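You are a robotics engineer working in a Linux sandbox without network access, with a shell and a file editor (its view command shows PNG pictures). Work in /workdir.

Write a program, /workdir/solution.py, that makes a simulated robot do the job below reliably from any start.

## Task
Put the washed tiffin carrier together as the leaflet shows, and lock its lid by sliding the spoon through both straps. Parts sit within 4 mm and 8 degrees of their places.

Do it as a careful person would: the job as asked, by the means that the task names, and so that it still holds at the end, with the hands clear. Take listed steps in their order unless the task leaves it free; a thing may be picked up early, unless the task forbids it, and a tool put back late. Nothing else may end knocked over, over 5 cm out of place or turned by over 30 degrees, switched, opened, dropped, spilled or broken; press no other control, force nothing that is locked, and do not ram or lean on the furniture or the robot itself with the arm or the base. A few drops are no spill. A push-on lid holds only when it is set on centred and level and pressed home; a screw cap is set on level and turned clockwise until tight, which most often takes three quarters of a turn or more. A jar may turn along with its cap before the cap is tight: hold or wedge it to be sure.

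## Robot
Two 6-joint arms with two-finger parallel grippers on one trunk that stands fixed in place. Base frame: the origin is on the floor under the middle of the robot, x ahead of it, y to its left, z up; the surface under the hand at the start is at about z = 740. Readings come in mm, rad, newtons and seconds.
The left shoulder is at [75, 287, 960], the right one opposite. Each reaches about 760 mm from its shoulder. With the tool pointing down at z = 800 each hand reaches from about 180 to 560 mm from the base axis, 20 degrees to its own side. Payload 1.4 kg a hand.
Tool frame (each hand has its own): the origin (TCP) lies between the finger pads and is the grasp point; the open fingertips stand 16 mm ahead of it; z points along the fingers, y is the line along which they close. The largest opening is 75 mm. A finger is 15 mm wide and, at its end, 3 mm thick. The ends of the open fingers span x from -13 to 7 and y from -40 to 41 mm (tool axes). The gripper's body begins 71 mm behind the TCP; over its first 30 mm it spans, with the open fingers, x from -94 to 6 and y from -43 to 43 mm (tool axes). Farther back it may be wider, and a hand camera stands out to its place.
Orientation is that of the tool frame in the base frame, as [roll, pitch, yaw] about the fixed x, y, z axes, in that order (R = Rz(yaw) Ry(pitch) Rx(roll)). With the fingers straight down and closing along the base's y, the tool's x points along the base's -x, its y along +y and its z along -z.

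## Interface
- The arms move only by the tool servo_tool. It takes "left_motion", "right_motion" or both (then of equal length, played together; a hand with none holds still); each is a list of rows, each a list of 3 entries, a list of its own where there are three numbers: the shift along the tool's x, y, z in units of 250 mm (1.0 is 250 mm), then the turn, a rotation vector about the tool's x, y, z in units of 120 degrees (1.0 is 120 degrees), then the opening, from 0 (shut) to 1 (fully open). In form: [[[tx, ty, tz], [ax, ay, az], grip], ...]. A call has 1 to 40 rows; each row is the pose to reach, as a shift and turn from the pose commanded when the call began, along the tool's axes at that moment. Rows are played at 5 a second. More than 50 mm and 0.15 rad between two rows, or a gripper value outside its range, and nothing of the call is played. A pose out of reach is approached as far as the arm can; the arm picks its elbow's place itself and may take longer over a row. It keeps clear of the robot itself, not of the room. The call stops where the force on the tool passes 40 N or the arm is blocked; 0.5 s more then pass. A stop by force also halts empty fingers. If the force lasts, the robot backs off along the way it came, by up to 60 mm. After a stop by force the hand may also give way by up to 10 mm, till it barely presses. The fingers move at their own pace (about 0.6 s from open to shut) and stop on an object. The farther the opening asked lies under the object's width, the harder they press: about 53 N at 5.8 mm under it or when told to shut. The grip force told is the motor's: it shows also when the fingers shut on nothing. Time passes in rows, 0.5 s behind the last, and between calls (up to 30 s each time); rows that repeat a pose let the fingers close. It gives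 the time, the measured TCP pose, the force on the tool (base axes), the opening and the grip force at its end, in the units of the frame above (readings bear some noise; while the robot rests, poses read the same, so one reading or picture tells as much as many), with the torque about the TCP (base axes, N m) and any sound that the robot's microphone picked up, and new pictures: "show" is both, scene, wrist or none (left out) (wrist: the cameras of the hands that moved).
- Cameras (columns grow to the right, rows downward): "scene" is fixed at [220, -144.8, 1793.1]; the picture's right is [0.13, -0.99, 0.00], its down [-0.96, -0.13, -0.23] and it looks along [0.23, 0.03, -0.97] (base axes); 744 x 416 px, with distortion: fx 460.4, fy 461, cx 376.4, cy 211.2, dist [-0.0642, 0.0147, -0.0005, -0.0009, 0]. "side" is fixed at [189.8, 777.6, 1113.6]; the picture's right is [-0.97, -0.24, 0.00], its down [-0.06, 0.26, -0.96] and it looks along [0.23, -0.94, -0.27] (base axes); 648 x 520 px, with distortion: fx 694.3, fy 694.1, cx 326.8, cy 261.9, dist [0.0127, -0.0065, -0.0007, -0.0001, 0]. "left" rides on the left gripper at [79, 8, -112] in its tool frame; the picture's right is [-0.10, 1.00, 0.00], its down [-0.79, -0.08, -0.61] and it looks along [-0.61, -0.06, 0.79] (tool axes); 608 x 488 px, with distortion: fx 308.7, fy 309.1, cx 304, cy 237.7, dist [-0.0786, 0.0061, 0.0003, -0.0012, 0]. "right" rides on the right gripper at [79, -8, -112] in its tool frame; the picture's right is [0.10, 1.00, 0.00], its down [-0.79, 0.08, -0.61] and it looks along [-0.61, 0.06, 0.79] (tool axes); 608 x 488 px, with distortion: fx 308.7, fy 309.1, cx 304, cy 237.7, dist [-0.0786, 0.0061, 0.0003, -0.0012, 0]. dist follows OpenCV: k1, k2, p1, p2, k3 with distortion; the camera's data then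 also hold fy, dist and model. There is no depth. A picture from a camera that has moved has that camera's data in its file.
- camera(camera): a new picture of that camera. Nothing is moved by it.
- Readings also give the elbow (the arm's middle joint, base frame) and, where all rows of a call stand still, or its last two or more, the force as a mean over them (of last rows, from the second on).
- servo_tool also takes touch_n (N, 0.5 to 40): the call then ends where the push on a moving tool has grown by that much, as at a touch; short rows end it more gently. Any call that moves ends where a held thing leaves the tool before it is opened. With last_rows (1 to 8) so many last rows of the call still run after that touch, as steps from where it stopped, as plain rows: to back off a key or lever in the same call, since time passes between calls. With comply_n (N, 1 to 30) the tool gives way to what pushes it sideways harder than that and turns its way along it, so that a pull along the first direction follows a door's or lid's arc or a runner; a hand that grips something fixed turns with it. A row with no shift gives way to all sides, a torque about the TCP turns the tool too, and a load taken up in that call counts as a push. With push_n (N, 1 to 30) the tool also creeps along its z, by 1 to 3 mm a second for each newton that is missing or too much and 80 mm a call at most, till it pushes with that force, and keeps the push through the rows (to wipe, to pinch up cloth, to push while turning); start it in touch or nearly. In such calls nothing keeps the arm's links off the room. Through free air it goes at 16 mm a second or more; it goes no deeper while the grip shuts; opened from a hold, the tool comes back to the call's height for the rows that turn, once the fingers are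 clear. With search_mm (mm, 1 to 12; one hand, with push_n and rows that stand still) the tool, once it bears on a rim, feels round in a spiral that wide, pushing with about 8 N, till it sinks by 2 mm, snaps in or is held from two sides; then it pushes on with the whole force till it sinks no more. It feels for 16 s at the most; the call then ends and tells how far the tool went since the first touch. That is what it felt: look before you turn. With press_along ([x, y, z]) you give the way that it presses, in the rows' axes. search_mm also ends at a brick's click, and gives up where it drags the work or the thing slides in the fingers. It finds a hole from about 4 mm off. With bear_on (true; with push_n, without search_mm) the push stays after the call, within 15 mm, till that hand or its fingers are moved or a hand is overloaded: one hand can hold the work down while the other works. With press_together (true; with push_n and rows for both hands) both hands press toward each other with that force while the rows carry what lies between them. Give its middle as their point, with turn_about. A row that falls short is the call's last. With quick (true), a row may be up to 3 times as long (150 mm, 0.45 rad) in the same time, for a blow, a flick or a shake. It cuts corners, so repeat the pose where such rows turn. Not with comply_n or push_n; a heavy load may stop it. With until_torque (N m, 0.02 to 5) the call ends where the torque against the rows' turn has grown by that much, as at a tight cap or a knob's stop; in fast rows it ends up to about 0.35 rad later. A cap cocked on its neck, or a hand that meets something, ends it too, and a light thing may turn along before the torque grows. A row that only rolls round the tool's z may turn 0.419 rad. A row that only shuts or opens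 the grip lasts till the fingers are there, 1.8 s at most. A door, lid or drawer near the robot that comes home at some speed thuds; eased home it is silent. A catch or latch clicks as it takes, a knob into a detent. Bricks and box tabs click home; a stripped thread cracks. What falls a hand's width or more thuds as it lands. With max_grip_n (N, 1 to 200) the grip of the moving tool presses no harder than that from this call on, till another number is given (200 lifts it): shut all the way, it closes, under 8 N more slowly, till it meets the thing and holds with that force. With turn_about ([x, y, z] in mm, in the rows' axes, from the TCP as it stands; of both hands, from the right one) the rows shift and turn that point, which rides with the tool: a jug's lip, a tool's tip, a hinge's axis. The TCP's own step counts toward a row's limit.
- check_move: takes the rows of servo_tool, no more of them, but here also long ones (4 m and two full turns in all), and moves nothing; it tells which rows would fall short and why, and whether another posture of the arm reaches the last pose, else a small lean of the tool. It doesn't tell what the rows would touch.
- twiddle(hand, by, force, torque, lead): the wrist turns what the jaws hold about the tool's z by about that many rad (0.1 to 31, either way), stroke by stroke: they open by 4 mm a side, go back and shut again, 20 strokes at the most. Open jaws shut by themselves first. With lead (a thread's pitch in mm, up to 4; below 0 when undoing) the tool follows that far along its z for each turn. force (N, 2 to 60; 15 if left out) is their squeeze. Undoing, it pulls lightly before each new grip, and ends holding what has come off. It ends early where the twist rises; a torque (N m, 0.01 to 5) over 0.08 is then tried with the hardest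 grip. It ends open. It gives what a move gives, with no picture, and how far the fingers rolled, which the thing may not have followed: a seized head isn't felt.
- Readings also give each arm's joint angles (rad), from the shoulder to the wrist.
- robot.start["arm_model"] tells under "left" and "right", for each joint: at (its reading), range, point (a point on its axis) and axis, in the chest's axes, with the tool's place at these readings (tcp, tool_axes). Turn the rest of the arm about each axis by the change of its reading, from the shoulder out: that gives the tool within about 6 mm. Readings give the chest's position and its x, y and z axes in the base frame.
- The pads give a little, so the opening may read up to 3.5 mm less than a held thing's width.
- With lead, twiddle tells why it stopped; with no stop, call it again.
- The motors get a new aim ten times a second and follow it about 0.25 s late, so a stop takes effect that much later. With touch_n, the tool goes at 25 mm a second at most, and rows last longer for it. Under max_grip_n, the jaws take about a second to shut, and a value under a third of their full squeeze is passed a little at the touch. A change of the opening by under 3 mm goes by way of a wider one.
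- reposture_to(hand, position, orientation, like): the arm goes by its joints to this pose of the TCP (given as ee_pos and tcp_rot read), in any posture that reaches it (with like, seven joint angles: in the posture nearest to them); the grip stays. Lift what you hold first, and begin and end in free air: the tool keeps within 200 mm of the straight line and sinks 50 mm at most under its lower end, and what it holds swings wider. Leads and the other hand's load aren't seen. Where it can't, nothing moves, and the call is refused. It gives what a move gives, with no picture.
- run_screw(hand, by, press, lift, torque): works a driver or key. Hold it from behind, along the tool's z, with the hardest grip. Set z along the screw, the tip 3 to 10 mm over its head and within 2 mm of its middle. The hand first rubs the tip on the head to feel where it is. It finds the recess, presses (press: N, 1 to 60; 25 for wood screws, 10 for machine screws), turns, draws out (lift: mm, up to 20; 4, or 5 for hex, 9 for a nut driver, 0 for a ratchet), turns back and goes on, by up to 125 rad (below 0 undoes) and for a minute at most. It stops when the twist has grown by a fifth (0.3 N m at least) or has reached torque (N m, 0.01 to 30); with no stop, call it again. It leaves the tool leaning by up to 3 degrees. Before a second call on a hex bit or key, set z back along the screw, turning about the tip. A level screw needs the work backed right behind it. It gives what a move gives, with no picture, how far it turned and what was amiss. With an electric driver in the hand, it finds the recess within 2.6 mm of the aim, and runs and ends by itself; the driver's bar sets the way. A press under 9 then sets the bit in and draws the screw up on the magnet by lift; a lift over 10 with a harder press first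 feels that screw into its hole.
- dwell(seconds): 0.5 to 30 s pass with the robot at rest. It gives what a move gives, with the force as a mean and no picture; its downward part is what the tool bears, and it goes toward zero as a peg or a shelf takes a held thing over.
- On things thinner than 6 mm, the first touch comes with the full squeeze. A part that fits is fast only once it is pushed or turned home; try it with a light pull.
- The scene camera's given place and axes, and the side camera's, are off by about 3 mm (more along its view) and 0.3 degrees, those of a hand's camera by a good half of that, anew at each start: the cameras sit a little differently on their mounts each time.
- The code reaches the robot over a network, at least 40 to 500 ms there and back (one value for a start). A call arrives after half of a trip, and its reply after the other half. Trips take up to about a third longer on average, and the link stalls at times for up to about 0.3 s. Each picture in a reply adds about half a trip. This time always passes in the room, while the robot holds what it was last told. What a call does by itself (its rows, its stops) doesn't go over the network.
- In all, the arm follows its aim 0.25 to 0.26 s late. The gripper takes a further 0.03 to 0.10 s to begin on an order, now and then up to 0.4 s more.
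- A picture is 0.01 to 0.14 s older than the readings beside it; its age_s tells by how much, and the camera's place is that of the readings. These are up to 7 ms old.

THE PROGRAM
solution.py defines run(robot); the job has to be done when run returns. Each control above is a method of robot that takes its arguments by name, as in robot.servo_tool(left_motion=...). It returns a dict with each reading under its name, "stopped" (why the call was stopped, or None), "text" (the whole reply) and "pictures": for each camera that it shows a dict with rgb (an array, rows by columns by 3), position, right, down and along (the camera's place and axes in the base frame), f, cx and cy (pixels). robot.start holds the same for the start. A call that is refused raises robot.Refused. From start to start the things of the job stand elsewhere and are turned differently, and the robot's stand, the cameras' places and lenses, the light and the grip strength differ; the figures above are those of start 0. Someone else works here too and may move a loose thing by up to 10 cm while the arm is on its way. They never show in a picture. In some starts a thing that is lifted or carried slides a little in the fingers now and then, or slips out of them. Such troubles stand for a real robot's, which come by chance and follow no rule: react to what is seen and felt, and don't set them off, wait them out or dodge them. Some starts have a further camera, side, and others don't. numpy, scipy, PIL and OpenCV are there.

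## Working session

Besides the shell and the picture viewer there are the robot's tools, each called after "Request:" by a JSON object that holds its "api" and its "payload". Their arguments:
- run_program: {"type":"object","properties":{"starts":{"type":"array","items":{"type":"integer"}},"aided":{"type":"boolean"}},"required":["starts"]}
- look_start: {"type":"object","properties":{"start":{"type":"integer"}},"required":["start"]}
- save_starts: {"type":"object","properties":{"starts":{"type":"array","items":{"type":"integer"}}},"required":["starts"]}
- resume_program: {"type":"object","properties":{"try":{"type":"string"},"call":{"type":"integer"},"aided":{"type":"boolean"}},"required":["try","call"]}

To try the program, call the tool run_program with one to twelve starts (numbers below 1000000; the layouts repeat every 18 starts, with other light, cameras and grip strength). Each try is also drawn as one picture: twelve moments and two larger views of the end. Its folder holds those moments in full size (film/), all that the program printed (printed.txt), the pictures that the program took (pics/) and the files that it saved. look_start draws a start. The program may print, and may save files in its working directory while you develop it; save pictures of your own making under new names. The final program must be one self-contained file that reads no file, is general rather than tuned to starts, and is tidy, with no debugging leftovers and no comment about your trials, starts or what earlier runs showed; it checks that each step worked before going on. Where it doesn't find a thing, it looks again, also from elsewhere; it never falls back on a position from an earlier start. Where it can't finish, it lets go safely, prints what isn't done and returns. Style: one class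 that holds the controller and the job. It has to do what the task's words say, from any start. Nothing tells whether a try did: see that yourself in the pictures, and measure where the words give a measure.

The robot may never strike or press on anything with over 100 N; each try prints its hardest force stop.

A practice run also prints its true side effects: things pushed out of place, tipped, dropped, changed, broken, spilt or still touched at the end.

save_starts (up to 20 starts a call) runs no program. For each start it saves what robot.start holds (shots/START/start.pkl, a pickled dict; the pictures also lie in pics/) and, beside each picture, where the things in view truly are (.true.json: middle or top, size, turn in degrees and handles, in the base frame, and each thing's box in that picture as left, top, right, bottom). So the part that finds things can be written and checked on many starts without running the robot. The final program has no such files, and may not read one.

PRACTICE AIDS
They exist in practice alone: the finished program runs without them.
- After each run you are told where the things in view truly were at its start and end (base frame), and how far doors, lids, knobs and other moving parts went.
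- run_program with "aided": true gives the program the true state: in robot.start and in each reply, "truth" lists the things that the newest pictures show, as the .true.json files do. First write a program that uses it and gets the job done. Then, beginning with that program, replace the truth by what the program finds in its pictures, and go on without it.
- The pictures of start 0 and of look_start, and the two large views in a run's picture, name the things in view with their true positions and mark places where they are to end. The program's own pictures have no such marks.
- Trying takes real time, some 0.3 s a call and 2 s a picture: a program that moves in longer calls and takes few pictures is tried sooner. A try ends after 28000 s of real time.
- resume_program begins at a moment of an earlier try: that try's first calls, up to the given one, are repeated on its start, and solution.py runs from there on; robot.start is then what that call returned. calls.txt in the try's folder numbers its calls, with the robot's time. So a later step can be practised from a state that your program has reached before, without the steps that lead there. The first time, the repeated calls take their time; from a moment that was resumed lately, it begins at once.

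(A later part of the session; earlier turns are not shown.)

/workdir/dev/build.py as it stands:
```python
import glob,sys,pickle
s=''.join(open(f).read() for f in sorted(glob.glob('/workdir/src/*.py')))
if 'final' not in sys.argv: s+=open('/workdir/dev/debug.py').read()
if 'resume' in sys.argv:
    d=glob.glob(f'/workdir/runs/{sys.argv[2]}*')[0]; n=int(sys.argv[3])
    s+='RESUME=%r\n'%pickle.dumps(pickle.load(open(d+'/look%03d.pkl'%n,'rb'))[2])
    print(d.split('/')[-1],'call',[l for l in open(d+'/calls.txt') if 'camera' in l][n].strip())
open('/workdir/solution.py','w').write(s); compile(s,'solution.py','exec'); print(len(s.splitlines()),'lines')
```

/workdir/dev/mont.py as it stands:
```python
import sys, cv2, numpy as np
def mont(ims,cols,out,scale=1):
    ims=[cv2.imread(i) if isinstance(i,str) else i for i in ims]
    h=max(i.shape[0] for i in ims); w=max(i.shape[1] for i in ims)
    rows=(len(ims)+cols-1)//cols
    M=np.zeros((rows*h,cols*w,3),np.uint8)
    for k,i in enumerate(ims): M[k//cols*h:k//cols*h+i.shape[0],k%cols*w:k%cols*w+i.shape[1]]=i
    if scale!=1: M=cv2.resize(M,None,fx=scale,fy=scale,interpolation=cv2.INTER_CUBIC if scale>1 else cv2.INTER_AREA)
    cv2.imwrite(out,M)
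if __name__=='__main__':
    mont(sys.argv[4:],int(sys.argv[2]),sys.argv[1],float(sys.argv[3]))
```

```bash
cd /workdir && sed -n 1,420p src/g_job.py
```

```text
# ---------------------------------------------------------------- the robot and its job

PARKED = np.array([1.3, -0.3, 1.9, 1.3, 0.0, 0.0])
GEAR_PLAY = 0.0015
STIFFNESS = np.array([80, 80, 80, 10, 10, 10]) * 1000.0  # N mm per rad
STATION = np.array([425.0, -20.0])  # both arms reach well over a frame that stands here
FULL_OPENING = 75.0

# Standard deviations of a pose (mm, rad): of a part just found, just pushed, just grasped, and sliding in the fingers.
FOUND = (6, 6, 0.3, 0.003, 0.003, 0.1)
ON_OR_OFF_REST = (8, 8, 7, 0.05, 0.03, 0.1)
RELEASED = (1.5, 1.5, 1, 0.015, 0.015, 0.03)
UNSETTLED = (6, 6, 6, 0.12, 0.12, 0.15)
PUSHED = (3, 3, 0.05, 0.001, 0.001, 0.04)
GRASPED = (2, 2.5, 2, 0.06, 0.06, 0.08)
SLID = (1.5, 0.4, 1.5, 0.015, 0.04, 0.015)

# How nearly a pose has to be met (mm, rad): by the fingers on a part, by a part, by ears on the straps,
# by the spoon's tip before a slot and by its shaft in both slots.
FOR_FINGERS = np.array([1.5, 1.0, 1.5, 0.02, 0.03, 0.03])
FOR_PART = np.array([0.8, 0.8, 2.0, 0.025, 0.025, 0.03])
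FOR_EARS = np.array([0.5, 1.2, 2.0, 0.03, 0.02, 0.02])
FOR_TIP = np.array([2.5, 1.0, 0.5, 0.06, 0.01, 0.012])
FOR_SHAFT = np.array([0.9, 3.0, 3.0, 0.1, 0.04, 0.04])


class TiffinPacker:
    """Keeps a belief of where arms, cameras and parts truly are, moves by it, and puts the carrier together.

    A step that does not work out raises RuntimeError; the part is then looked for and tried again.
    """

    def __init__(self, robot):
        self.robot, self.reading = robot, robot.start
        self.joints = {hand: inverse(hand, self.read_tool(hand)) for hand in HANDS}
        self.commands = dict(self.joints)
        self.leads = {hand: np.array([DEAD_BAND, DEAD_BAND]) + GEAR_PLAY for hand in HANDS}
        self.openings = {hand: self.reading[hand + "_grip_width"] for hand in HANDS}
        self.jolted = set()

        pictures = robot.start["pictures"]
        self.gains = {camera: colour_gains(pictures[camera]) for camera in ("scene", *HANDS)}
        self.poses = {hand + " camera": inv(self.read_tool(hand)) @ camera_pose(pictures[hand]) for hand in HANDS}
        self.poses["scene camera"] = camera_pose(pictures["scene"])
        self.parents = {"left camera": "left", "right camera": "right", "scene camera": None}
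        doubts = {"left": ARM_DOUBT, "right": ARM_DOUBT, "scene camera": [3, 3, 5, 0.006, 0.006, 0.006],
                  **{name: np.zeros(6) for name in ("left camera", "right camera", *SHAPES)}}
        ends = np.cumsum([len(doubt) for doubt in doubts.values()])
        self.slots = {name: slice(end - len(doubt), end) for (name, doubt), end in zip(doubts.items(), ends)}
        self.errors = np.zeros(ends[-1])
        self.doubt = np.diag(np.concatenate(list(doubts.values())) ** 2)
        self.table = self.bare = self.clutter = None
        self.clear_opening = FULL_OPENING
        self.done, self.tried = [], []

    # ------------------------------------------------------------ the belief

    def read_tool(self, hand):
        return pose(self.reading[hand + "_ee_pos"], Rotation.from_euler("xyz", self.reading[hand + "_tcp_rot"]).as_matrix())

    def note(self, reading):
        """Takes in where the joints have got to; even those of a resting arm creep."""
        self.reading = reading
        for hand in HANDS:
            read = inverse(hand, self.read_tool(hand))
            self.joints[hand] = np.clip(self.joints[hand], read - GEAR_PLAY, read + GEAR_PLAY)

    def locate(self, name, errors):
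        """The pose of a hand, camera or part in the base frame, and its twist for each of the errors."""
        if name is None:
            return np.eye(4), np.zeros((6, len(errors)))
        slot = self.slots[name]
        parent, motion = self.locate(self.parents.get(name), errors)
        if name in HANDS:
            motion[:, slot] = error_twists(name, self.joints[name])
            return true_tool(name, self.joints[name], errors[slot]), motion
        where = parent @ self.poses[name] @ nudge(errors[slot])
        motion[:, slot] = twists(where)
        return where, motion

    def where(self, name):
        return self.locate(name, self.errors)[0]

    def in_frame(self, name):
        return inv(self.where("frame")) @ self.where(name)

    def known(self):
        return [name for name in SHAPES if name in self.poses]

    def with_contents(self, name):
        return [name, *(other for other in self.known() if self.parents[other] == name)]

    def top(self):
        """What the frame looks like from above: its topmost tin or the lid, once it holds any."""
        return next((name for name in reversed(self.done) if name in EAR_UNDERSIDE), "frame")

    def load(self, hand):
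        return next((name for name in self.known() if self.parents[name] == hand), None)

    def transform(self, slot, rows):
        """Replaces some errors by the given linear blend of all errors."""
        self.errors[slot] = rows @ self.errors
        self.doubt[slot] = rows @ self.doubt
        self.doubt[:, slot] = self.doubt @ rows.T

    def loosen(self, name, spread, pivot=None):
        """Allows for a part having moved, by a spread that is given in the axes of the pivot."""
        effect = inv(twists(self.where(name))) @ twists(self.where(pivot or name)) * spread
        self.doubt[self.slots[name], self.slots[name]] += effect @ effect.T

    def assume(self, name, where, spread, parent=None):
        self.poses[name], self.parents[name] = where, parent
        self.transform(self.slots[name], np.zeros((6, len(self.errors))))
        self.loosen(name, spread)

    def attach(self, name, parent, spin=0.0):
        """From now on a part moves with a hand, with the frame or with nothing; spin renames its axes."""
        (where, motion), (base, base_motion) = self.locate(name, self.errors), self.locate(parent, self.errors)
        where = where @ turn(z=spin)
        self.transform(self.slots[name], inv(twists(where)) @ (motion - base_motion))
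        self.errors[self.slots[name]] = 0
        self.poses[name], self.parents[name] = inv(base) @ where, parent

    def snapshot(self):
        return dict(self.poses), dict(self.parents), self.errors.copy(), self.doubt.copy()

    def restore(self, snapshot):
        self.poses, self.parents, self.errors, self.doubt = (item.copy() for item in snapshot)

    # ------------------------------------------------------------ seeing

    def picture(self, camera):
        self.note(self.robot.camera(camera=camera))
        return balanced(self.reading["pictures"][camera], self.gains[camera])

    def expect(self, camera, picture, errors):
        """The edges that a picture should show, and by how many pixels each of the errors moves them."""
        eye, eye_motion = self.locate(camera + " camera", errors)
        places, motions = zip(*(self.locate(name, errors) for name in self.known()))
        screens = [screen for hand in HANDS for screen in
                   hand_screens(inv(eye) @ self.locate(hand, errors)[0], self.reading[hand + "_grip_width"])]
        edges = visible_edges(picture, [(SHAPES[name], inv(eye) @ place) for name, place in zip(self.known(), places)], screens)
        pull = edges.pull @ eye[:3, :3].T
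        wrench = np.c_[pull, np.cross(carry(eye, edges.middle), pull)]
        return edges, np.einsum("ni,nij->nj", wrench, (np.array(motions) - eye_motion)[edges.owner])

    def fit(self, camera, picture, wanted=()):
        """Corrects the belief by a picture and gives the support of each part seen; none, unless all wanted ones are."""
        names = self.known()
        values, vectors = np.linalg.eigh(self.doubt)
        root, z = vectors * np.sqrt(np.maximum(values, 0)), np.zeros(len(values))
        spread = None
        for share in (1.0, 0.6, 0.0, 0.0):
            edges, design = self.expect(camera, picture, self.errors + root @ z)
            if len(design) < 12:
                return {}
            design = design @ root
            own = edges.owner == np.arange(len(names))[:, None]
            spread = spread or max(np.percentile(norm(design[rows], axis=1), 85) for rows in own if rows.any())
            wide = np.clip(spread * share, 1.5, 18)
            offsets, merits = edge_candidates(picture, edges, int(2.7 * wide))
            blur = np.hypot(0.9, 0.3 * norm(edges.pull, axis=1, keepdims=True))
            design, offsets = design / blur, offsets / blur
            weights = 0.5 * np.minimum(1, norm(edges.along, axis=1) / 8)
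            weights *= np.minimum(1, 50 / (own @ weights + 1e-9))[edges.owner]
            some = slice(None, None, len(design) // 400 + 1 if share else 1)
            z, trust = match_edges(design[some], offsets[some], merits[some], weights[some], z,
                                   int(25 * wide) if share else 1, np.geomspace(0.8 + 0.4 * wide, 1.2 if share else 0.8, 3))
        stack = np.isin(names, ["frame", *self.done])
        own[stack] = own[stack].any(0) & (edges.radius > 53 * bool(self.done))
        supports = np.array([support(trust[rows], edges.radius[rows], name != "frame" and not self.parents[name])
                             for name, rows in zip(names, own)])
        seen = supports > SEEN
        if not seen.any() or not all(seen[names.index(name)] for name in wanted):
            return {}
        some = seen[edges.owner]
        z, trust = match_edges(design[some], offsets[some], merits[some], weights[some], z, 1, [0.8])
        stiffness = (design[some].T * trust * weights[some]) @ design[some] / 0.8 ** 2 + np.eye(len(z))
        self.errors, self.doubt = self.errors + root @ z, root @ inv(stiffness) @ root.T
        for name in names:
            self.attach(name, self.parents[name])
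            self.loosen(name, (0.1, 0.1, 0.03, 3e-4, 3e-4, 1e-3))
        return {name: share for name, share in zip(names, supports) if share > SEEN}

    def look(self, camera, *wanted, picture=None):
        """Tells whether the wanted parts are seen about where they should be, allowing for more if need be."""
        picture, before = picture or self.picture(camera), self.snapshot()
        for _ in range(3):
            if self.fit(camera, picture, wanted):
                return True
            for name in wanted:
                if self.parents[name] in HANDS:
                    self.loosen(name, 4 * np.array(SLID), self.parents[name])
                else:
                    self.loosen(name, FOUND if name == "frame" else UNSETTLED)
        self.restore(before)
        return False

    def sight(self, hand, name):
        """Finds a standing part again, and tells whether the hand's camera did so without any arm moving."""
        picture = self.picture(hand)
        if self.look(hand, name, picture=picture) or self.search(hand, picture, [name]):
            return True
        self.find([name])
        return False

    def search(self, camera, picture, names):
        """Looks all over a picture for parts that stand on the table; gives the names of those it finds."""
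        seen = self.fit(camera, picture) if self.known() else {}
        taken = [name for name in seen if name not in names and not self.parents[name]]
        eye, maps = self.where(camera + " camera"), paint_maps(picture)
        spoon_level, spoon_spread = (REST_HEIGHT / 2, ON_OR_OFF_REST) if "spoon" in self.poses else (REST_HEIGHT, FOUND)

        def free(name, places):
            for other in taken:
                places = places[norm(places[:, :2] - self.where(other)[:2, 3], axis=1) > CORES[name] + CORES[other]]
            return places

        def guesses(name):
            shown = self.top() if name == "frame" else name
            rise = SEATS[shown] if shown != name else 0
            places = free(name, GRID[self.table]) + (0, 0, spoon_level if name == "spoon" else rise)
            return [(score, name, shift(z=-rise) @ where) for score, where in spot(picture, eye, maps, shown, places)]

        for enough in (SURE, LIKELY):
            for _, name, where in sorted((guess for name in names if name not in taken for guess in guesses(name)),
                                         key=lambda guess: -guess[0]):
                if name not in taken and len(free(name, where[None, :3, 3])):
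                    if self.try_out(camera, picture, name, where, spoon_spread if name == "spoon" else FOUND, enough):
                        taken.append(name)
        return [name for name in names if name in taken]

    def try_out(self, camera, picture, name, where, spread, enough, parent=None):
        """Keeps a guess at a part's pose if the picture bears it out well enough."""
        before = self.snapshot()
        if name == "frame" and name in self.poses and where[:2, 0] @ self.where(name)[:2, 0] < 0:
            where = where @ turn(z=np.pi)
        self.assume(name, where, spread, parent)
        if (self.fit(camera, picture, [name]).get(name, 0) > enough
                and (name not in TINS or tin_at(picture, self.where(camera + " camera"), self.where(name)) == name)):
            return True
        self.restore(before)
        return False

    def view_of(self, hand, name):
        """Brings a hand's camera to where it looks steeply down on a part, as near as the arm reaches."""
        x, y, z = self.where(name)[:3, 3] - ROOT[hand]
        reach, level = np.clip(np.hypot(x, y) - 75, 260, 430), max(z + 70, TABLE + STRAP_TOP + 40 - ROOT[hand][2])
        self.travel(hand, inverse(hand, pose(ROOT[hand]) @ turn(z=np.arctan2(y, x)) @ shift(reach, 0, level) @ pointing(0, 0.15)))

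    def view_from_above(self, hand, heading):
        self.travel(hand, inverse(hand, pose(ROOT[hand]) @ turn(z=heading) @ shift(330, 0, 40) @ pointing(0, 0.12)))
        return self.picture(hand)

    def find(self, names):
        """Finds parts with the scene camera, and what that does not show with the hands' cameras."""
        self.park(*HANDS)
        picture = self.picture("scene")
        if self.table is None:
            eye = self.where("scene camera")
            self.table = table_cells(picture, eye, paint_maps(picture))[1]
        missing = set(names) - set(self.search("scene", picture, names))
        for heading, hand in itertools.product((0.6, 0.0, -0.4), HANDS):
            if missing:
                view = self.view_from_above(hand, heading if hand == "right" else -heading)
                self.fit(hand, view)
                missing -= set(self.search(hand, view, sorted(missing)))
                self.park(hand)
        if missing:
            raise RuntimeError("cannot find: " + ", ".join(sorted(missing)))
        return picture

    def survey(self):
        """Finds the parts, the bare table and the things to keep off, and lets each arm learn its errors."""
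        picture = self.find(list(SHAPES))
        eye = self.where("scene camera")
        self.bare = table_cells(picture, eye, paint_maps(picture))[0]
        rest = carry(self.where("spoon"), SPOON_REST)
        for points in [rest, *(self.points_of(name) for name in SHAPES)]:
            hidden = eye[:3, 3] + (points - eye[:3, 3]) * (TABLE - eye[2, 3]) / (points[:, 2:] - eye[2, 3])
            self.bare |= ndimage.binary_dilation(footprint(hidden), iterations=2) & self.table
        self.clutter = np.r_[clutter(self.bare), rest]
        self.bare &= ~footprint(rest)
        for hand, heading in zip(HANDS, (-0.6, 0.6)):
            self.fit(hand, self.view_from_above(hand, heading))

    # ------------------------------------------------------------ moving

    def send(self, hand, commands):
        """Plays commanded postures as rows."""
        way, before = [self.commands[hand]], self.joints[hand]
        for command in commands:
            move = inv(forward(hand, way[-1])) @ forward(hand, command)
            count = int(max(norm(move[:3, 3]) / 46, norm(rotvec(move)) / 0.14)) + 1
            way += list(np.linspace(way[-1], command, count + 1)[1:])
        grip, trouble = min(1.0, self.openings[hand] / FULL_OPENING), None
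        while len(way) > 1 and not trouble:
            rows = [as_row(move, grip) for move in inv(forward(hand, way[0])) @ forward(hand, way[1:41])]
            for command in way[1:41]:
                self.joints[hand] = np.clip(self.joints[hand], command - DEAD_BAND - 0.012, command + DEAD_BAND + 0.012)
            self.note(self.robot.servo_tool(**{hand + "_motion": rows}))
            way = way[len(rows):]
            self.commands[hand], trouble = way[0], self.reading["stopped"]
            if "out of reach" in self.reading["text"]:
                self.jolted.add(hand)
                if (abs(way[0] - self.joints[hand]) > DEAD_BAND + 0.035).any():
                    trouble = trouble or "the robot is in its own way"
        kept = np.exp(-abs(self.joints[hand] - before).max() / 0.5)
        wander = self.slots[hand].start + np.arange(18, 24)
        self.transform(wander, kept * np.eye(len(self.errors))[wander])
        self.doubt[wander, wander] += (1 - kept ** 2) * WANDER ** 2
        if trouble:
            self.commands[hand] = self.joints[hand]
            self.jolted.add(hand)
            raise RuntimeError(f"the {hand} hand did not get there: {trouble}")

    def sag(self, hand, joints):
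        """How far the weight of what a hand carries pulls each joint from its command."""
        name = self.load(hand)
        if not name:
            return np.zeros(6)
        weight = sum(WEIGHTS[part] for part in self.with_contents(name))
        return weight * levers(*linkage(hand, joints), self.poses[name][:3, 3]) / STIFFNESS

    def follow(self, hand, way, learn=True):
        """Moves through postures, leading each joint by as much as its friction holds it back."""
        commands, last, sense = [self.commands[hand]], self.joints[hand], np.zeros(6)
        for joints in way:
            moving = abs(joints - last) > np.where(np.sign(joints - last) == sense, 0, 0.0008)
            sense, last = np.where(moving, np.sign(joints - last), sense), np.where(moving, joints, last)
            lead = np.where(sense > 0, self.leads[hand][1], -self.leads[hand][0])
            commands.append(np.where(moving, joints + lead - self.sag(hand, joints), commands[-1]))
        self.send(hand, commands[1:] + commands[-1:] * 4)
        if learn and hand not in self.jolted:
            short = np.clip((way[-1] - self.joints[hand]) * sense, -0.008, 0.008)
            leads = self.leads[hand] + 0.6 * short * np.array([sense < 0, sense > 0])
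            self.leads[hand] = np.clip(leads, DEAD_BAND - 0.02, DEAD_BAND + 0.02)

    def resync(self, hand):
        """After a stop it is not known what the arm was last told, so it is told to be where it is."""
        if hand in self.jolted:
            here = self.read_tool(hand)
            try:
                self.reading = self.robot.reposture_to(hand=hand, position=self.reading[hand + "_ee_pos"],
                                                       orientation=self.reading[hand + "_tcp_rot"],
                                                       like=self.reading[hand + "_joint angles"])
            except self.robot.Refused:
                return
            self.commands[hand] = inverse(hand, here)
            self.jolted.discard(hand)
            self.grip(hand, self.openings[hand])

    def meets_body(self, hand, tool, margin=10):
        """Whether the robot would hold a hand back from a pose, or from just beyond it, to spare itself."""
        if carry(tool, HAND_BULK)[:, 0].min() > 230:
            return False
        row = as_row(inv(forward(hand, self.commands[hand])) @ shift(-margin, 0, -margin) @ forward(hand, self.joints_for(hand, tool)), 1.0)
        return "would meet" in self.robot.check_move(**{hand + "_motion": [row]})["text"]

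    def grip(self, hand, opening):
        self.openings[hand] = opening
        self.send(hand, [self.commands[hand]] * 4)

    def joints_for(self, hand, tool):
        return true_inverse(hand, tool, self.errors[self.slots[hand]])

    def glide(self, hand, tool, step=20, learn=True):
        """Moves the tool to a pose in a straight line."""
        start = self.where(hand)
        move = inv(start) @ tool
        way = self.joints_for(hand, np.array([start @ nudge(part * np.r_[move[:3, 3], rotvec(move)])
                                              for part in np.linspace(0, 1, 7)[1:]]))
        if leeway(way).min() < -0.03:
            raise RuntimeError(f"the {hand} hand does not reach")
        self.follow(hand, paced(hand, [self.joints[hand], *way], step), learn)

    def settle(self, hand, tool, spot_on, tolerance, tries=6):
        """Trims the tool's pose till it is met at a given spot, moving as few joints as will do, for they move in jerks."""
        scale = inv(twists(spot_on)) / tolerance[:, None]
        for _ in range(tries):
            miss = inv(spot_on) @ tool @ inv(self.where(hand)) @ spot_on
            miss = np.r_[miss[:3, 3], rotvec(miss)] / tolerance
            if abs(miss).max() < 1:
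                break
            _, points, axes = linkage(hand, self.joints[hand])
            self.follow(hand, [self.joints[hand] + trim(scale @ np.c_[np.cross(points, axes), axes].T, miss)])

    def points_of(self, name):
        return carry(self.where(name), OUTLINES[name])

    def obstacles(self, *apart_from):
        ignored = [other for name in apart_from if name for other in self.with_contents(name)]
        points = [self.points_of(name) for name in self.known() if name not in ignored]
        return np.concatenate([TRUNK, *points] + [self.clutter] * (self.clutter is not None))

    def travel(self, hand, joints, alone=True):
        """Goes to a posture by the lowest way that keeps the hand and its load off everything else."""
        other, name = HANDS[hand == "left"], self.load(hand)
        if alone:
            self.park(other)
        self.resync(hand)
        load = name and (name, self.poses[name])
        obstacles = np.r_[self.obstacles(name), carry(self.where(other), HAND_BULK)]
        ways = []
        for level in range(800, 1050, 30):
            postures = raised(hand, self.joints[hand], level) + raised(hand, joints, level)[::-1]
            way = np.r_[[postures[0]], paced(hand, postures, 20)]
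            tools = true_tool(hand, way, self.errors[self.slots[hand]])
            gaps = np.array([room(tool, q[5], self.openings[hand], obstacles, load) for tool, q in zip(tools, way)])
            steps = np.arange(len(way))
            wanted = np.minimum(22, np.minimum(gaps[0] + 3 * steps, gaps[-1] + 3 * steps[::-1]) - 2)
            ways.append(((np.maximum(wanted - gaps, 0) ** 2).sum() + level / 10, level, postures))
            if (gaps >= wanted).all():
                break
        self.follow(hand, paced(hand, min(ways)[2], 25 if name else 36))

    def is_parked(self, hand):
        return abs(self.joints[hand] - PARKED).max() < 0.1

    def park(self, *hands):
```

```bash
cd /workdir && sed -n 421,840p src/g_job.py
```

```text
        """Takes hands out of the way; one that carries something stays over its side of the table."""
        for hand in hands:
            if self.load(hand):
                self.travel(hand, np.r_[0, raised(hand, self.joints[hand], 960)[-1][1:]], alone=False)
            elif not self.is_parked(hand):
                self.travel(hand, PARKED, alone=False)

    def come_over(self, hand, tool, rise):
        """Travels to above a pose of the tool, or as near to that as the arm reaches."""
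        joints = np.clip(self.joints_for(hand, tool), JOINT_LOW, JOINT_HIGH)
        self.travel(hand, raised(hand, joints, forward(hand, joints)[2, 3] + rise)[-1])

    def rise(self, hand, by):
        level = forward(hand, self.joints[hand])[2, 3] + max(by, 5)
        self.follow(hand, paced(hand, raised(hand, self.joints[hand], level), 18))

    # ------------------------------------------------------------ planning

    def seats(self, name):
        """The poses in the frame that a part may be brought to, and how high over them it has to come in."""
        seat = self.where("frame") @ shift(z=SEATS[name])
        if name == "spoon":
            return [(seat, seat @ shift(SPOON_START, 0, 20), 0)]
        turned = [seat @ turn(z=spin) for spin in np.linspace(0, 2 * np.pi, min(FOLDS[name], 24), endpoint=False)]
        return [(goal, shift(z=STRAP_TOP + 12 - SEATS[name]) @ goal, 0) for goal in turned]

    def plan(self, name, source, goals):
        """The best hand and hold to take a part from a pose, or as it is held, to one of some goals; or None."""
        holder = self.parents[name] if self.parents[name] in HANDS and source is None else None
        options = grasps(name)
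        if holder:
            options = SimpleNamespace(holds=inv(self.poses[name])[None], openings=[self.clear_opening], costs=np.zeros(1))
        ends, entries, costs = map(np.array, zip(*goals))
        obstacles, ranked = self.obstacles(name), []
        for hand in [holder] if holder else HANDS:
            total = costs[:, None] + options.costs + np.maximum(*(
                strain(self.joints_for(hand, poses[:, None] @ options.holds)) for poses in (ends, entries)))
            if not holder:
                total += np.maximum(*(strain(self.joints_for(hand, shift(z=z) @ source @ options.holds)) for z in (0, 35)))
            ranked += [(total[g, k], hand, g, k) for g, k in np.argwhere(np.isfinite(total))]

        def squeeze(hand, k, start, end):
            tools = np.linspace(start, end, int(norm(end - start) / 25) + 2) @ options.holds[k]
            gap = min(room(tool, q[5], options.openings[k], obstacles) for tool, q in zip(tools, self.joints_for(hand, tools)))
            if gap < 1.5 or carry(tools[0], FINGERTIPS)[:, 2].min() < TABLE:
                return np.inf
            return (max(14 - gap, 0) / 6) ** 2 + (self.meets_body(hand, tools[0]) and 10 + 50 * self.meets_body(hand, tools[0], 2))

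        @functools.cache
        def at_source(hand, k):
            again = sum(norm((tool - source @ options.holds[k]) * (50, 50, 50, 1)) < 30 for tool in self.tried)
            return squeeze(hand, k, source, shift(z=35) @ source) + 1.5 * again

        best, least = None, 45
        for cost, hand, g, k in sorted(ranked)[:3000]:
            if not holder and cost < least:
                cost += at_source(hand, k)
            if cost < least:
                cost += squeeze(hand, k, ends[g], entries[g])
            if cost < least:
                best = SimpleNamespace(cost=cost, hand=hand, hold=options.holds[k], opening=options.openings[k],
                                       goal=ends[g], index=g)
                least = cost - 0.2
        return best

    def route(self, name, goals):
        """A plan to one of the goals or, if that is much easier, to a place where the part can be taken anew."""
        source = None if self.parents[name] in HANDS else self.where(name)
        plan = self.plan(name, source, goals)
        if not plan or (plan.cost > 7 and not self.locks(name)):
            onward = [(place, self.plan(name, place[0], goals)) for place in self.spare_places(name)[:36]]
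            stopovers = [(goal, entry, cost + plan.cost + 5) for (goal, entry, cost), plan in onward if plan]
            plan = self.plan(name, source, goals + stopovers)
        if not plan:
            raise RuntimeError(f"no way to bring the {name} to its place")
        plan.direct = plan.index < len(goals)
        return plan

    def elbow_room(self, *apart_from):
        """For each cell, the distance to the nearest thing or to the table's edge."""
        free = self.bare.copy()
        for name in self.known():
            if name not in apart_from and self.parents[name] is None:
                free &= ~footprint(self.points_of(name))
        return ndimage.distance_transform_edt(free, CELL)

    def spare_places(self, name, keep_clear=None):
        """Goals on the bare table for a part: roomy ones, near to the part and handy for an arm."""
        spare = self.elbow_room(name) - min(SIZES[name].radius, 64)
        if keep_clear is not None:
            spare = np.minimum(spare, norm(GRID[..., :2] - keep_clear, axis=2) - 78 - SIZES[name].radius)
        reach = np.min([norm(GRID - ROOT[hand], axis=2) for hand in HANDS], 0)
        cost = ((np.maximum(20 - spare, 0) / 10) ** 2 + np.where(spare < 3, np.inf, 0) + ((reach - 420) / 110) ** 4
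                + norm(GRID - self.where(name)[:3, 3], axis=2) / 400)
        goals = []
        while cost.min() < 10 and len(goals) < 72:
            place = GRID.reshape(-1, 3)[cost.argmin()]
            for yaw in range(0, 360, 30):
                goal = upright(*place[:2], yaw * DEG, TABLE - min(SIZES[name].low[2], 0))
                goals.append((goal, shift(z=40) @ goal, cost.min()))
            cost[norm(GRID - place, axis=2) < 70] = np.inf
        if not goals:
            raise RuntimeError(f"no room to set the {name} down")
        return goals

    # ------------------------------------------------------------ handling

    def pick(self, name, goals):
        """Takes a part up with a hold that suits one of the goals."""
        for _ in range(5):
            plan, source = self.route(name, goals), self.where(name)
            hand, hold, self.clear_opening = plan.hand, plan.hold, plan.opening
            self.openings[hand] = max(plan.opening, 50)
            self.tried.append(source @ hold)
            self.come_over(hand, source @ hold, 70)
            if self.sight(hand, name) and norm((self.where(name) @ hold - source @ hold)[:3, 3] * (1, 1, 3)) < 12:
                break
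        else:
            raise RuntimeError(f"the {name} does not stay where it is seen")
        self.openings[hand] = plan.opening
        self.glide(hand, shift(z=50 if name == "frame" else 30) @ self.where(name) @ hold)
        self.loosen(name, (1, 1, 0, 0, 0, 0.01))
        if not self.look(hand, name):
            raise RuntimeError(f"the {name} has gone")
        tool = self.where(name) @ hold
        if norm((tool - self.where(hand))[:2, 3]) > 6:
            self.glide(hand, shift(z=self.where(hand)[2, 3] - tool[2, 3]) @ tool)
        self.glide(hand, tool, 12)
        self.settle(hand, tool, tool, FOR_FINGERS, 4)
        if norm((self.where(hand) - tool)[:3, 3]) > 6:
            raise RuntimeError(f"the fingers do not get round the {name}")
        self.grip(hand, 0)
        if self.is_empty(hand):
            raise RuntimeError(f"the fingers have missed the {name}")
        lift = STRAP_TOP + 12 - self.in_frame(name)[2, 3] if self.parents[name] == "frame" else 35
        self.attach(name, hand)
        self.loosen(name, GRASPED, hand)
        if not self.locks(name):
            self.rise(hand, lift)
        self.check_hold(hand, name)

    def is_empty(self, hand):
        return self.reading[hand + "_grip_width"] < 1

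    def check_hold(self, hand, name, *others):
        self.loosen(name, SLID, hand)
        if not self.look(hand, name, *others):
            raise RuntimeError(f"lost sight of the {' or the '.join((name, *others))}")

    def put(self, hand, name, goal, tolerance=None, spot_on=np.eye(4), step=14):
        """Moves a held part to a pose in a straight line, and trims it there if a tolerance is given."""
        tool = goal @ inv(self.poses[name])
        self.glide(hand, tool, step, learn=tolerance is not None)
        if tolerance is not None:
            self.settle(hand, tool, goal @ spot_on, tolerance)

    def set_down(self, name, plan):
        """Stands a held part on the table."""
        hand, goal = plan.hand, plan.goal
        self.come_over(hand, goal @ plan.hold, 60)
        self.check_hold(hand, name)
        self.put(hand, name, shift(z=5) @ goal, 2 * FOR_PART)
        self.put(hand, name, shift(z=-2) @ goal)
        self.grip(hand, self.clear_opening)
        where = self.where(name)
        self.assume(name, upright(*where[:2, 3], yaw_of(where), goal[2, 3]), FOUND)
        self.rise(hand, 70)
        self.sight(hand, name)

    def seat(self, name, x=0.0, y=0.0, z=0.0):
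        return self.where("frame") @ shift(x, y, SEATS[name] + z)

    def height(self, name):
        return self.in_frame(name)[2, 3] - SEATS[name]

    def thread(self, hand, name):
        """Brings both ears of a held tin or lid down over the straps."""
        ears, touch = shift(z=EAR_UNDERSIDE[name]), STRAP_TOP - EAR_UNDERSIDE[name] - SEATS[name]
        for aside in (0, 0, 1.2, -1.2):
            self.put(hand, name, self.seat(name, z=touch + 6), 2 * FOR_EARS, ears)
            self.check_hold(hand, name, "frame")
            self.put(hand, name, self.seat(name, aside, z=touch + 3), FOR_EARS, ears)
            self.put(hand, name, self.seat(name, aside, z=touch - 7))
            self.loosen("frame", PUSHED)
            self.check_hold(hand, name, "frame")
            if self.height(name) + STRAP_OUTSIDE * abs(self.in_frame(name)[2, 0]) < touch - 2:
                return
        raise RuntimeError(f"the ears of the {name} do not go over the straps")

    def lower(self, hand, name):
        """Lowers a held part between the straps till it sits."""
        self.come_over(hand, self.seat(name) @ inv(self.poses[name]), STRAP_TOP + 20 - SEATS[name])
        self.check_hold(hand, name, "frame")
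        self.put(hand, name, self.seat(name, z=STRAP_TOP + 8 - SEATS[name]), 3 * FOR_PART)
        if name in EAR_UNDERSIDE:
            self.thread(hand, name)
        for height in (45, 8):
            if self.height(name) > height + 10:
                self.put(hand, name, self.seat(name, z=height + 4), 2 * FOR_PART)
                self.loosen("frame", PUSHED)
                self.loosen(name, SLID, hand)
                self.fit(hand, self.picture(hand))
                self.put(hand, name, self.seat(name, z=height), FOR_PART)
        for x, y in ((0, 0), (0, 2.5), (0, -2.5), (2, 0), (-2, 0)):
            self.put(hand, name, self.seat(name, x, y, -3))
            if self.height(name) < 1.8:
                break

    def stand_by(self, helper, hand):
        """Brings the free hand's camera to where it sees both slots from the side."""
        slots = self.seat("spoon", 25)
        tools, costs = [], []
        for bearing, rise, distance, tilt in itertools.product(range(-150, 151, 15), (15, 22, 30), (230, 255, 280), (30, 40, 50, 60)):
            eye = rings([distance * np.cos(rise * DEG)], distance * np.sin(rise * DEG), [bearing])[0]
            tools.append(slots @ pose(eye) @ pointing((bearing + 180) * DEG, tilt * DEG) @ shift(-79, 0, 112))
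            costs.append(((abs(bearing) - 95) / 25) ** 2 + rise / 15 + distance / 60 + max(66 - rise - tilt, 0))
        postures = self.joints_for(helper, np.array(tools))
        others = [carry(self.seat("spoon", x) @ inv(self.poses["spoon"]), HAND_BULK) for x in (0, 80, SPOON_START)]
        obstacles = np.concatenate([self.obstacles(), *others])
        for k in np.argsort(costs + strain(postures)):
            if (leeway(postures[k]) > 0 and room(tools[k], postures[k, 5], FULL_OPENING, obstacles) > 18
                    and not self.meets_body(helper, tools[k])):
                self.openings[helper] = FULL_OPENING
                self.doubt[self.slots[helper], self.slots[helper]] += np.diag(0.4 * ARM_DOUBT) ** 2
                return self.travel(helper, postures[k], alone=False)
        raise RuntimeError("no place to watch the spoon from")

    def check_spoon(self, hand, helper):
        """Places the spoon by both cameras: its own hand's sees best across, the helper's in height and length."""
        self.loosen("frame", PUSHED)
        self.check_hold(hand, "spoon")
        self.loosen("spoon", (1, 0, 1, 0, 0.02, 0))
        if not self.look(helper, "spoon", "frame"):
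            raise RuntimeError("lost sight of the spoon or the frame")

    def locks(self, name):
        """Whether a part is the spoon, and so near a slot that it may only be moved along itself."""
        x, y, _ = self.in_frame(name)[:3, 3]
        return name == "spoon" and abs(x) < SPOON_START - 10 and abs(y) < 25 and abs(self.height(name)) < 15

    def through(self, strap_face):
        """Whether the spoon's tip has passed a strap, and that by its slot."""
        x, y, z = carry(inv(self.in_frame("spoon")), (strap_face, 0, SEATS["spoon"] + SLOT_PLAY))
        return x > 4 - SPOON_TIP and abs(y) < 6 and abs(z) < 6

    def slide(self, hand, name):
        """Slides the held spoon through the near strap, under the handle and through the far strap."""
        tip, helper = shift(-SPOON_TIP), HANDS[hand == "left"]
        if not self.locks(name):
            self.come_over(hand, self.seat(name, SPOON_START) @ inv(self.poses[name]), 20)
        self.stand_by(helper, hand)
        self.check_spoon(hand, helper)
        for strap_face in (STRAP_OUTSIDE, -STRAP_INSIDE):
            touch, lifts = strap_face + SPOON_TIP, [0, 0, 1.2, -1.2]
            while not self.through(strap_face):
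                if not lifts:
                    raise RuntimeError("the spoon does not go into the slot")
                lift = SLOT_PLAY + lifts.pop(0)
                if self.in_frame(name)[0, 3] < touch + 3:
                    self.put(hand, name, self.where(name) @ shift(touch + 12 - self.in_frame(name)[0, 3]))
                self.put(hand, name, self.seat(name, touch + 12, z=lift), 2 * FOR_TIP, tip, 8)
                self.check_spoon(hand, helper)
                self.put(hand, name, self.seat(name, touch + 5, z=lift), FOR_TIP, tip)
                self.put(hand, name, self.seat(name, touch - 9, z=lift))
                self.check_spoon(hand, helper)
        for _ in range(3):
            if abs(self.in_frame(name)[0, 3]) > 1.3:
                self.put(hand, name, self.seat(name, z=1), FOR_SHAFT)
                self.check_spoon(hand, helper)

    def sits(self, name):
        where = self.in_frame(name)
        rise, lean = (3.5, 6 * DEG) if name == "spoon" else (2.4, 2.5 * DEG)
        return (norm(where[:2, 3]) < 3.2 and abs(self.height(name)) < rise and lean_of(where) < lean
                and abs(wrap(yaw_of(where), 2 * np.pi / FOLDS[name])) < 6 * DEG)

    def install(self, name):
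        """Takes a part from wherever it is to its place in the frame, and tells whether it sits there."""
        if self.with_contents("frame") == ["frame"] and not any(self.station_frame() for _ in range(4)):
            raise RuntimeError("the frame does not stand where it can be filled")
        if self.parents[name] == "frame" and self.inspect(name):
            return True
        if self.parents[name] not in HANDS:
            self.pick(name, self.seats(name))
        plan = self.route(name, self.seats(name))
        if not plan.direct:
            self.set_down(name, plan)
            return False
        hand = plan.hand
        self.attach(name, hand, yaw_of(self.where("frame")) - yaw_of(plan.goal))
        (self.slide if name == "spoon" else self.lower)(hand, name)
        self.grip(hand, self.clear_opening)
        self.attach(name, "frame")
        self.loosen(name, RELEASED)
        self.loosen("frame", PUSHED)
        self.rise(hand, max(60, TABLE + STRAP_TOP + 25 - self.where(hand)[2, 3]))
        return all(self.look(camera, name) for camera in (HANDS if name == "spoon" else [hand])) and self.sits(name)

    def inspect(self, name):
        """Takes a second look, from both sides, at a part in the frame that did not seem to sit."""
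        seen = False
        self.loosen(name, 2 * np.array(RELEASED))
        for hand in HANDS:
            self.view_of(hand, name)
            seen |= self.look(hand, name)
        if not seen:
            self.attach(name, None)
            raise RuntimeError(f"the {name} is not seen in the frame")
        return self.sits(name)

    def move_to(self, name, goals):
        if self.parents[name] not in HANDS:
            self.pick(name, goals)
        self.set_down(name, self.route(name, goals))

    def station_frame(self):
        """Tells whether the frame stands free, where both arms reach and in line with the spoon; else works toward it."""
        loose = [name for name in ORDER[:-1] if self.parents[name] is None]
        in_way = {name: ndimage.distance_transform_edt(~footprint(self.points_of(name)), CELL) < 76 for name in loose}
        by_bowl = np.min([norm(GRID - point, axis=2) for point in carry(self.where("spoon"), [(100, 0, 0), (160, 0, 0)])], 0) < 130
        cost = (norm(GRID[..., :2] - STATION, axis=2) / 45) ** 2 + 1.5 * sum(in_way.values()) + 8 * by_bowl
        room_cost = cost + 100 * (self.elbow_room("frame", *loose) < 70)
        bowl_side, frame = np.pi / 2 * np.sign(self.where("spoon")[1, 0]), self.where("frame")
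        here = np.unravel_index(norm(GRID - frame[:3, 3], axis=2).argmin(), cost.shape)
        good = (not self.parents["frame"] and cost[here] < room_cost.min() + 2.5
                and abs(wrap(yaw_of(frame) - bowl_side, np.pi)) < 35 * DEG)
        cell = here if good else np.unravel_index(ndimage.maximum_filter(room_cost, 3).argmin(), cost.shape)
        station, to_clear = GRID[cell][:2], [name for name in loose if in_way[name][cell]]
        if (to_clear or not good) and not self.parents["frame"]:
            for name in [*filter(None, map(self.load, HANDS)), *to_clear]:
                self.move_to(name, self.spare_places(name, station))
        if not good:
            goals = [(upright(*station, side + off * DEG), (off / 15) ** 2)
                     for side in (bowl_side, -bowl_side) for off in range(-30, 31, 10)]
            self.move_to("frame", [(goal, shift(z=40) @ goal, dislike) for goal, dislike in goals])
        elif np.cos(yaw_of(frame) - bowl_side) < 0:
            self.attach("frame", None, np.pi)
        return good

    def back_off(self, hand):
        """Brings a hand, with what it holds, into free air; gives the name of a part that it has lost."""
        name = self.load(hand)
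        self.grip(hand, self.openings[hand])
        lost = name if self.is_empty(hand) else None
        if lost:
            self.attach(name, None)
        elif name:
            self.loosen(name, SLID, hand)
            self.look(hand, name)
            if self.locks(name):
                self.put(hand, name, self.where(name) @ shift(SPOON_START - self.in_frame(name)[0, 3]))
        if not self.load(hand):
            self.grip(hand, max(self.openings[hand], self.clear_opening))
        lowest = self.where(self.load(hand) or hand)[2, 3]
        self.rise(hand, TABLE + STRAP_TOP + 20 - lowest)
        return lost

    def recover(self):
        """After a mishap: lifts the hands clear and finds out where everything is."""
        for hand in HANDS:
            if not self.is_parked(hand):
                lost = self.back_off(hand)
                if lost in ORDER and norm(self.in_frame(lost)[:2, 3]) < 30:
                    self.assume(lost, shift(z=SEATS[lost]) @ turn(z=yaw_of(self.in_frame(lost))), UNSETTLED, "frame")
                    if not self.look(hand, lost):
                        self.attach(lost, None)
        self.take_stock()

    def take_stock(self):
        """Checks that the standing parts are where they are believed to be, and finds those that are not."""
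        self.park(*HANDS)
        picture = self.picture("scene")
        seen = self.fit("scene", picture)
        missing = [name for name in self.known() if name not in seen and not self.parents[name]]
        if missing:
            self.find(missing)

    def insist(self, name):
        """Works at one part till it sits."""
        troubles = []
        for _ in range(8):
            try:
                if troubles and troubles[-1]:
                    self.recover()
                if troubles[-2:] == [True, True] and self.parents[name] in HANDS:
                    self.move_to(name, self.spare_places(name))
                if self.install(name):
                    return
                troubles.append(False)
            except (RuntimeError, self.robot.Refused) as trouble:
                print(f"Trying again: {trouble}.")
                troubles.append(True)
        raise RuntimeError(f"the {name} could not be put in its place")

    def let_go(self):
        """Sets down whatever the hands still hold, and takes them out of the way."""
        for hand in HANDS:
            with contextlib.suppress(RuntimeError, self.robot.Refused):
                if not self.is_parked(hand):
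                    self.back_off(hand)
                if name := self.load(hand):
                    self.move_to(name, self.spare_places(name))
                self.park(hand)

    def run(self):
        try:
            self.survey()
            for name in ORDER[len(self.done):]:
                self.insist(name)
                self.done.append(name)
            self.park(*HANDS)
        except (RuntimeError, self.robot.Refused) as trouble:
            self.let_go()
            print(f"Stopped: {trouble}. Not done: {', '.join(name for name in ORDER if name not in self.done)}.")


def run(robot):
    TiffinPacker(robot).run()
```

```bash
cd /workdir && cat dev/debug.py dev/ev.sh dev/ed.py dev/rl.py; python3 dev/build.py
```

```text
# ======== development logging
import pickle as _pk, time as _tm, traceback as _tb
_TN={'tiffin frame':'frame','green tin':'green','yellow tin':'yellow','red tin':'red','rice rack':'rack','divider':'divider','sauce cup':'cup','tiffin lid':'lid','long spoon':'spoon'}
_G=SimpleNamespace(f=None,depth=0,pics=[],conf=[],truth={},calls=0,sends=[],last={})
def _say(*a):
    if _G.f is None: _G.f=open('log.txt','w')
    print(' '*_G.depth+' '.join(str(x) for x in a),file=_G.f,flush=True)
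def _f(v,d=1): return '['+' '.join('%.*f'%(d,x) for x in np.ravel(v))+']'
def _p(T): return _f(T[:3,3])+_f(rotvec(T)/DEG)
def _arg(a):
    if isinstance(a,(str,int,float)): return a if not isinstance(a,float) else round(a,1)
    if isinstance(a,np.ndarray) and a.shape==(4,4): return _f(a[:3,3],0)
    if isinstance(a,list) and a and isinstance(a[0],str): return ','.join(a)
    return ''
def _wrap(n):
    f=getattr(TiffinPacker,n)
    def g(self,*a,**k):
        _say('>',n,*[_arg(x) for x in a],'c%d t%.0f'%(_G.calls,self.reading['t'])); _G.depth+=1
        try: return f(self,*a,**k)
        except RuntimeError as e:
            if not hasattr(e,'said'): e.said=1; _say('!!',e)
            raise
        finally: _G.depth-=1
    setattr(TiffinPacker,n,g)
for _n in 'survey find search pick set_down thread lower slide install station_frame recover inspect'.split():
    if hasattr(TiffinPacker,_n): _wrap(_n)
_conf=support
def support(trust,*a):
    r=_conf(trust,*a); o=trust[a[0]>57]; _G.conf.append((len(trust),trust.mean() if len(trust) else 0,o.mean() if len(o) else 0,r>SEEN)); return r
def _tp(t):
    n=_TN[t['name']]; T=upright(t['centre'][0],t['centre'][1],t['yaw']*DEG,t['centre'][2]-(SIZES[n].high[2]+SIZES[n].low[2])/2)
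    return T@shift(-11.7 if n=='divider' else -21 if n=='spoon' else 0)
_B=TiffinPacker
class TiffinPacker(_B):
    def picture(self,c):
        r=self.robot.camera(camera=c); self.note(r); _G.calls+=1; p=r['pictures'][c]; p['n']=len(_G.pics)
        _G.truth={_TN[t['name']]:t for t in r.get('truth') or [] if t['name'] in _TN}
        for n,t in _G.truth.items():
            o=_G.last.get(n); par=self.parents.get(n)
            if o and o[1] not in HANDS and par not in HANDS and (norm(np.array(o[0]['centre'])-t['centre'])>8 or abs(t['tilt']-o[0]['tilt'])>10): _say('JUMP',n,o[0]['centre'],o[0]['yaw'],'->',t['centre'],t['yaw'],t['tilt'])
            _G.last[n]=(t,par)
        st={k:v for k,v in self.__dict__.items() if k!='robot' and not callable(v)}; st['reading']={k:v for k,v in self.reading.items() if k!='pictures'}
        _pk.dump((c,p,st,_G.truth),open('look%03d.pkl'%p['n'],'wb')); _G.pics.append(c)
        return balanced(p,self.gains[c])
    def fit(self,c,p,wanted=()):
        _G.conf=[]; r=_B.fit(self,c,p,wanted); names=self.known()
        s=' '.join('%s%s%d/%.0f/%.0f'%(n[:3],':' if ok else '?',k,100*m,100*o) for n,(k,m,o,ok) in zip(names,_G.conf[-len(names):]) if k>=10 and n not in self.done and (n in wanted or not ok or not wanted))
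        _say('fit#%d'%p.get('n',-1),c,'OK' if r else 'FAIL',s)
        for n in wanted:
            if r and c!='scene' and self.parents[n] and (n!='lid' or 'lid' not in self.done):
                o=['  ',n]
                if self.parents[n] in HANDS: o+=['hold',_f(inv(self.poses[n])[:3,3]),'lean %.1f'%(lean_of(self.where(n))/DEG)]
                if n!='frame' and norm(self.in_frame(n)[:2,3])<(200 if n=='spoon' else 30):
                    o+=['rel',_p(shift(z=-SEATS[n])@self.in_frame(n)),'frame',_f(self.where('frame')[:3,3])]
                    if n in _G.truth and 'frame' in _G.truth:
                        T=shift(z=-SEATS[n])@inv(_tp(_G.truth['frame']))@_tp(_G.truth[n])
                        if np.cos(_G.truth['frame']['yaw']*DEG-yaw_of(self.where('frame')))<0: T=turn(z=np.pi)@T
                        o+=['TRUE',_f(T[:3,3]),'yaw %.0f'%(wrap(yaw_of(T),2*np.pi/FOLDS[n])/DEG)]
                if n in _G.truth: o+=['tilt',_G.truth[n].get('tilt')]
                _say(*o)
        return r
    def send(self,h,c):
        try: _B.send(self,h,c)
        finally:
            r=self.reading
            if r['stopped'] and self.load(h): _say('STOP at',_p(self.where(self.load(h))))
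            if 'out of reach' in r['text']: _say('REACH',[l[:220] for l in r['text'].split('\n') if 'out of reach' in l])
            _G.calls+=(len(c)+39)//40
            if r.get('sound') or r.get('sounds'): _say('SOUND',r.get('sound') or r.get('sounds'))
    def follow(self,h,way,learn=True):
        q0=self.joints[h].copy(); c0=self.commands[h].copy(); _B.follow(self,h,way,learn)
        _G.sends.append((h,len(way),learn and h not in self.jolted,self.load(h) and (self.load(h),self.poses[self.load(h)]),q0,c0,np.array(way[-1]),self.commands[h].copy(),self.joints[h].copy(),np.array(way)))
    def settle(self,h,tool,spot,tol,tries=6):
        def m(): T=inv(spot)@self.where(h)@inv(tool)@spot; return _p(T)
        a=m(); n=len(_G.sends); _B.settle(self,h,tool,spot,tol,tries); n=len(_G.sends)-n
        _say('settle',a,*(['x%d'%n,m()] if n else []))
    def put(self,h,name,goal,tolerance=None,*a,**k):
        _B.put(self,h,name,goal,tolerance,*a,**k)
        if tolerance is None: _say('put',_p(inv(goal)@self.where(name)),'F',self.reading[h+'_force'])
    def grip(self,h,o):
        _B.grip(self,h,o); _say('grip',h,o,'->',self.reading[h+'_grip_width'],self.reading[h+'_grasp_force'])
    def plan(self,name,source,goals):
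        t=_tm.process_time(); r=_B.plan(self,name,source,goals)
        if source is None or np.allclose(source,self.where(name)): _say('plan',name,*(('%.1f'%r.cost,r.hand,_f(r.hold[:3,3],0),'tilt %.0f'%(180-lean_of(r.hold)/DEG),_f(r.goal[:3,3],0)) if r else [None]),'%.1fs'%(_tm.process_time()-t))
        return r
def run(robot):
    if 'RESUME' in globals():
        job=object.__new__(TiffinPacker); job.__dict__.update(_pk.loads(RESUME)); job.robot=robot; job.survey=lambda:0; job.station_frame=lambda:1
    else: job=TiffinPacker(robot)
    try: job.run()
    except Exception: _say(_tb.format_exc()); print(_tb.format_exc()[-200:])
    _say('END t',job.reading['t'],'cpu',round(_tm.process_time()),'pics',len(_G.pics),job.done); _pk.dump(_G.sends,open('sends.pkl','wb'))
for d in runs/$1*; do echo "== $d"; grep -n "JUMP\|!!\|REACH\|STOP\|SOUND\|fit#.*\(left\|right\) FAIL\|END\|Error" $d/log.txt | sed 's/: */:/' | awk '{k=$1; sub(/^[0-9]*:/,"",k); if(k!=p || k !~ /fit#|REACH/) print; p=k}' | cut -c1-${2:-130} | head -${3:-14}; done
import glob
def rep(a,b,n=1):
    hits=[f for f in glob.glob('/workdir/src/*.py')+['/workdir/dev/debug.py'] if a in open(f).read()]
    assert len(hits)==1,(hits,a[:80]); s=open(hits[0]).read(); assert n==0 or s.count(a)==n,(s.count(a),a[:80])
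    open(hits[0],'w').write(s.replace(a,b))
def redef(name,new):
    """replace a function or method by name"""
    import re
    for f in glob.glob('/workdir/src/*.py'):
        s=open(f).read(); m=re.search(r'^( *)def %s\(.*\n(?:(?:\1 .*)?\n)*'%name,s,re.M)
        if m:
            open(f,'w').write(s[:m.start()]+(new.strip('\n')+('\n\n' if m.group(1) and not s[m.end():].startswith('def ') else '\n\n\n') if new else '')+s[m.end():]); return
    assert 0,name
# replay looks: python3 dev/rl.py RUN n[,n..] [crop x0,y0,x1,y1] [zoom] [raw]
import sys,os,glob,pickle
os.environ['OPENBLAS_NUM_THREADS']='1'; sys.path.insert(0,'/workdir/dev')
from mont import mont
os.makedirs('/tmp/off',exist_ok=True); os.chdir('/tmp/off')
exec(''.join(open(f).read() for f in sorted(glob.glob('/workdir/src/*.py')))+open('/workdir/dev/debug.py').read())
np.set_printoptions(suppress=True,linewidth=200,precision=2)
def load(run,n):
    c,p,st,tr=pickle.load(open(glob.glob(f'/workdir/runs/{run}*')[0]+'/look%03d.pkl'%n,'rb')); j=object.__new__(TiffinPacker); j.__dict__.update(st); _G.truth=tr
    return j,c,balanced(p,j.gains[c] if hasattr(j,'gains') else colour_gains(p)),tr
def overlay(j,c,p,z=1,crop=None,raw=False):
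    im=cv2.resize(p["rgb"][:,:,::-1].clip(0,255).astype(np.uint8),None,fx=z,fy=z,interpolation=cv2.INTER_CUBIC)
    if not raw and j.known():
        e=j.expect(c,p,j.errors)[0]
        for a,b in e.pixels:
            a,b=a*.7+b*.3,a*.3+b*.7
            cv2.line(im,tuple(np.round(((a+.5)*z-.5)*16).astype(int)),tuple(np.round(((b+.5)*z-.5)*16).astype(int)),(255,255,0),1,cv2.LINE_AA,4)
    if crop: im=im[int(crop[1]*z):int(crop[3]*z),int(crop[0]*z):int(crop[2]*z)]
    return im
if __name__=='__main__' and len(sys.argv)>2 and sys.argv[0].endswith('rl.py'):
    A=sys.argv; crop=eval(A[3]) if len(A)>3 else None; z=float(A[4]) if len(A)>4 else 1; ims=[]
    for n in A[2].split(','):
        j,c,p,tr=load(A[1],int(n))
        if 'raw' not in A: j.fit(c,p)
        ims.append(overlay(j,c,p,z,crop,'raw' in A))
    mont(ims,min(len(ims),max(1,1650//ims[0].shape[1])),'/workdir/v/a.png')
1667 lines
```

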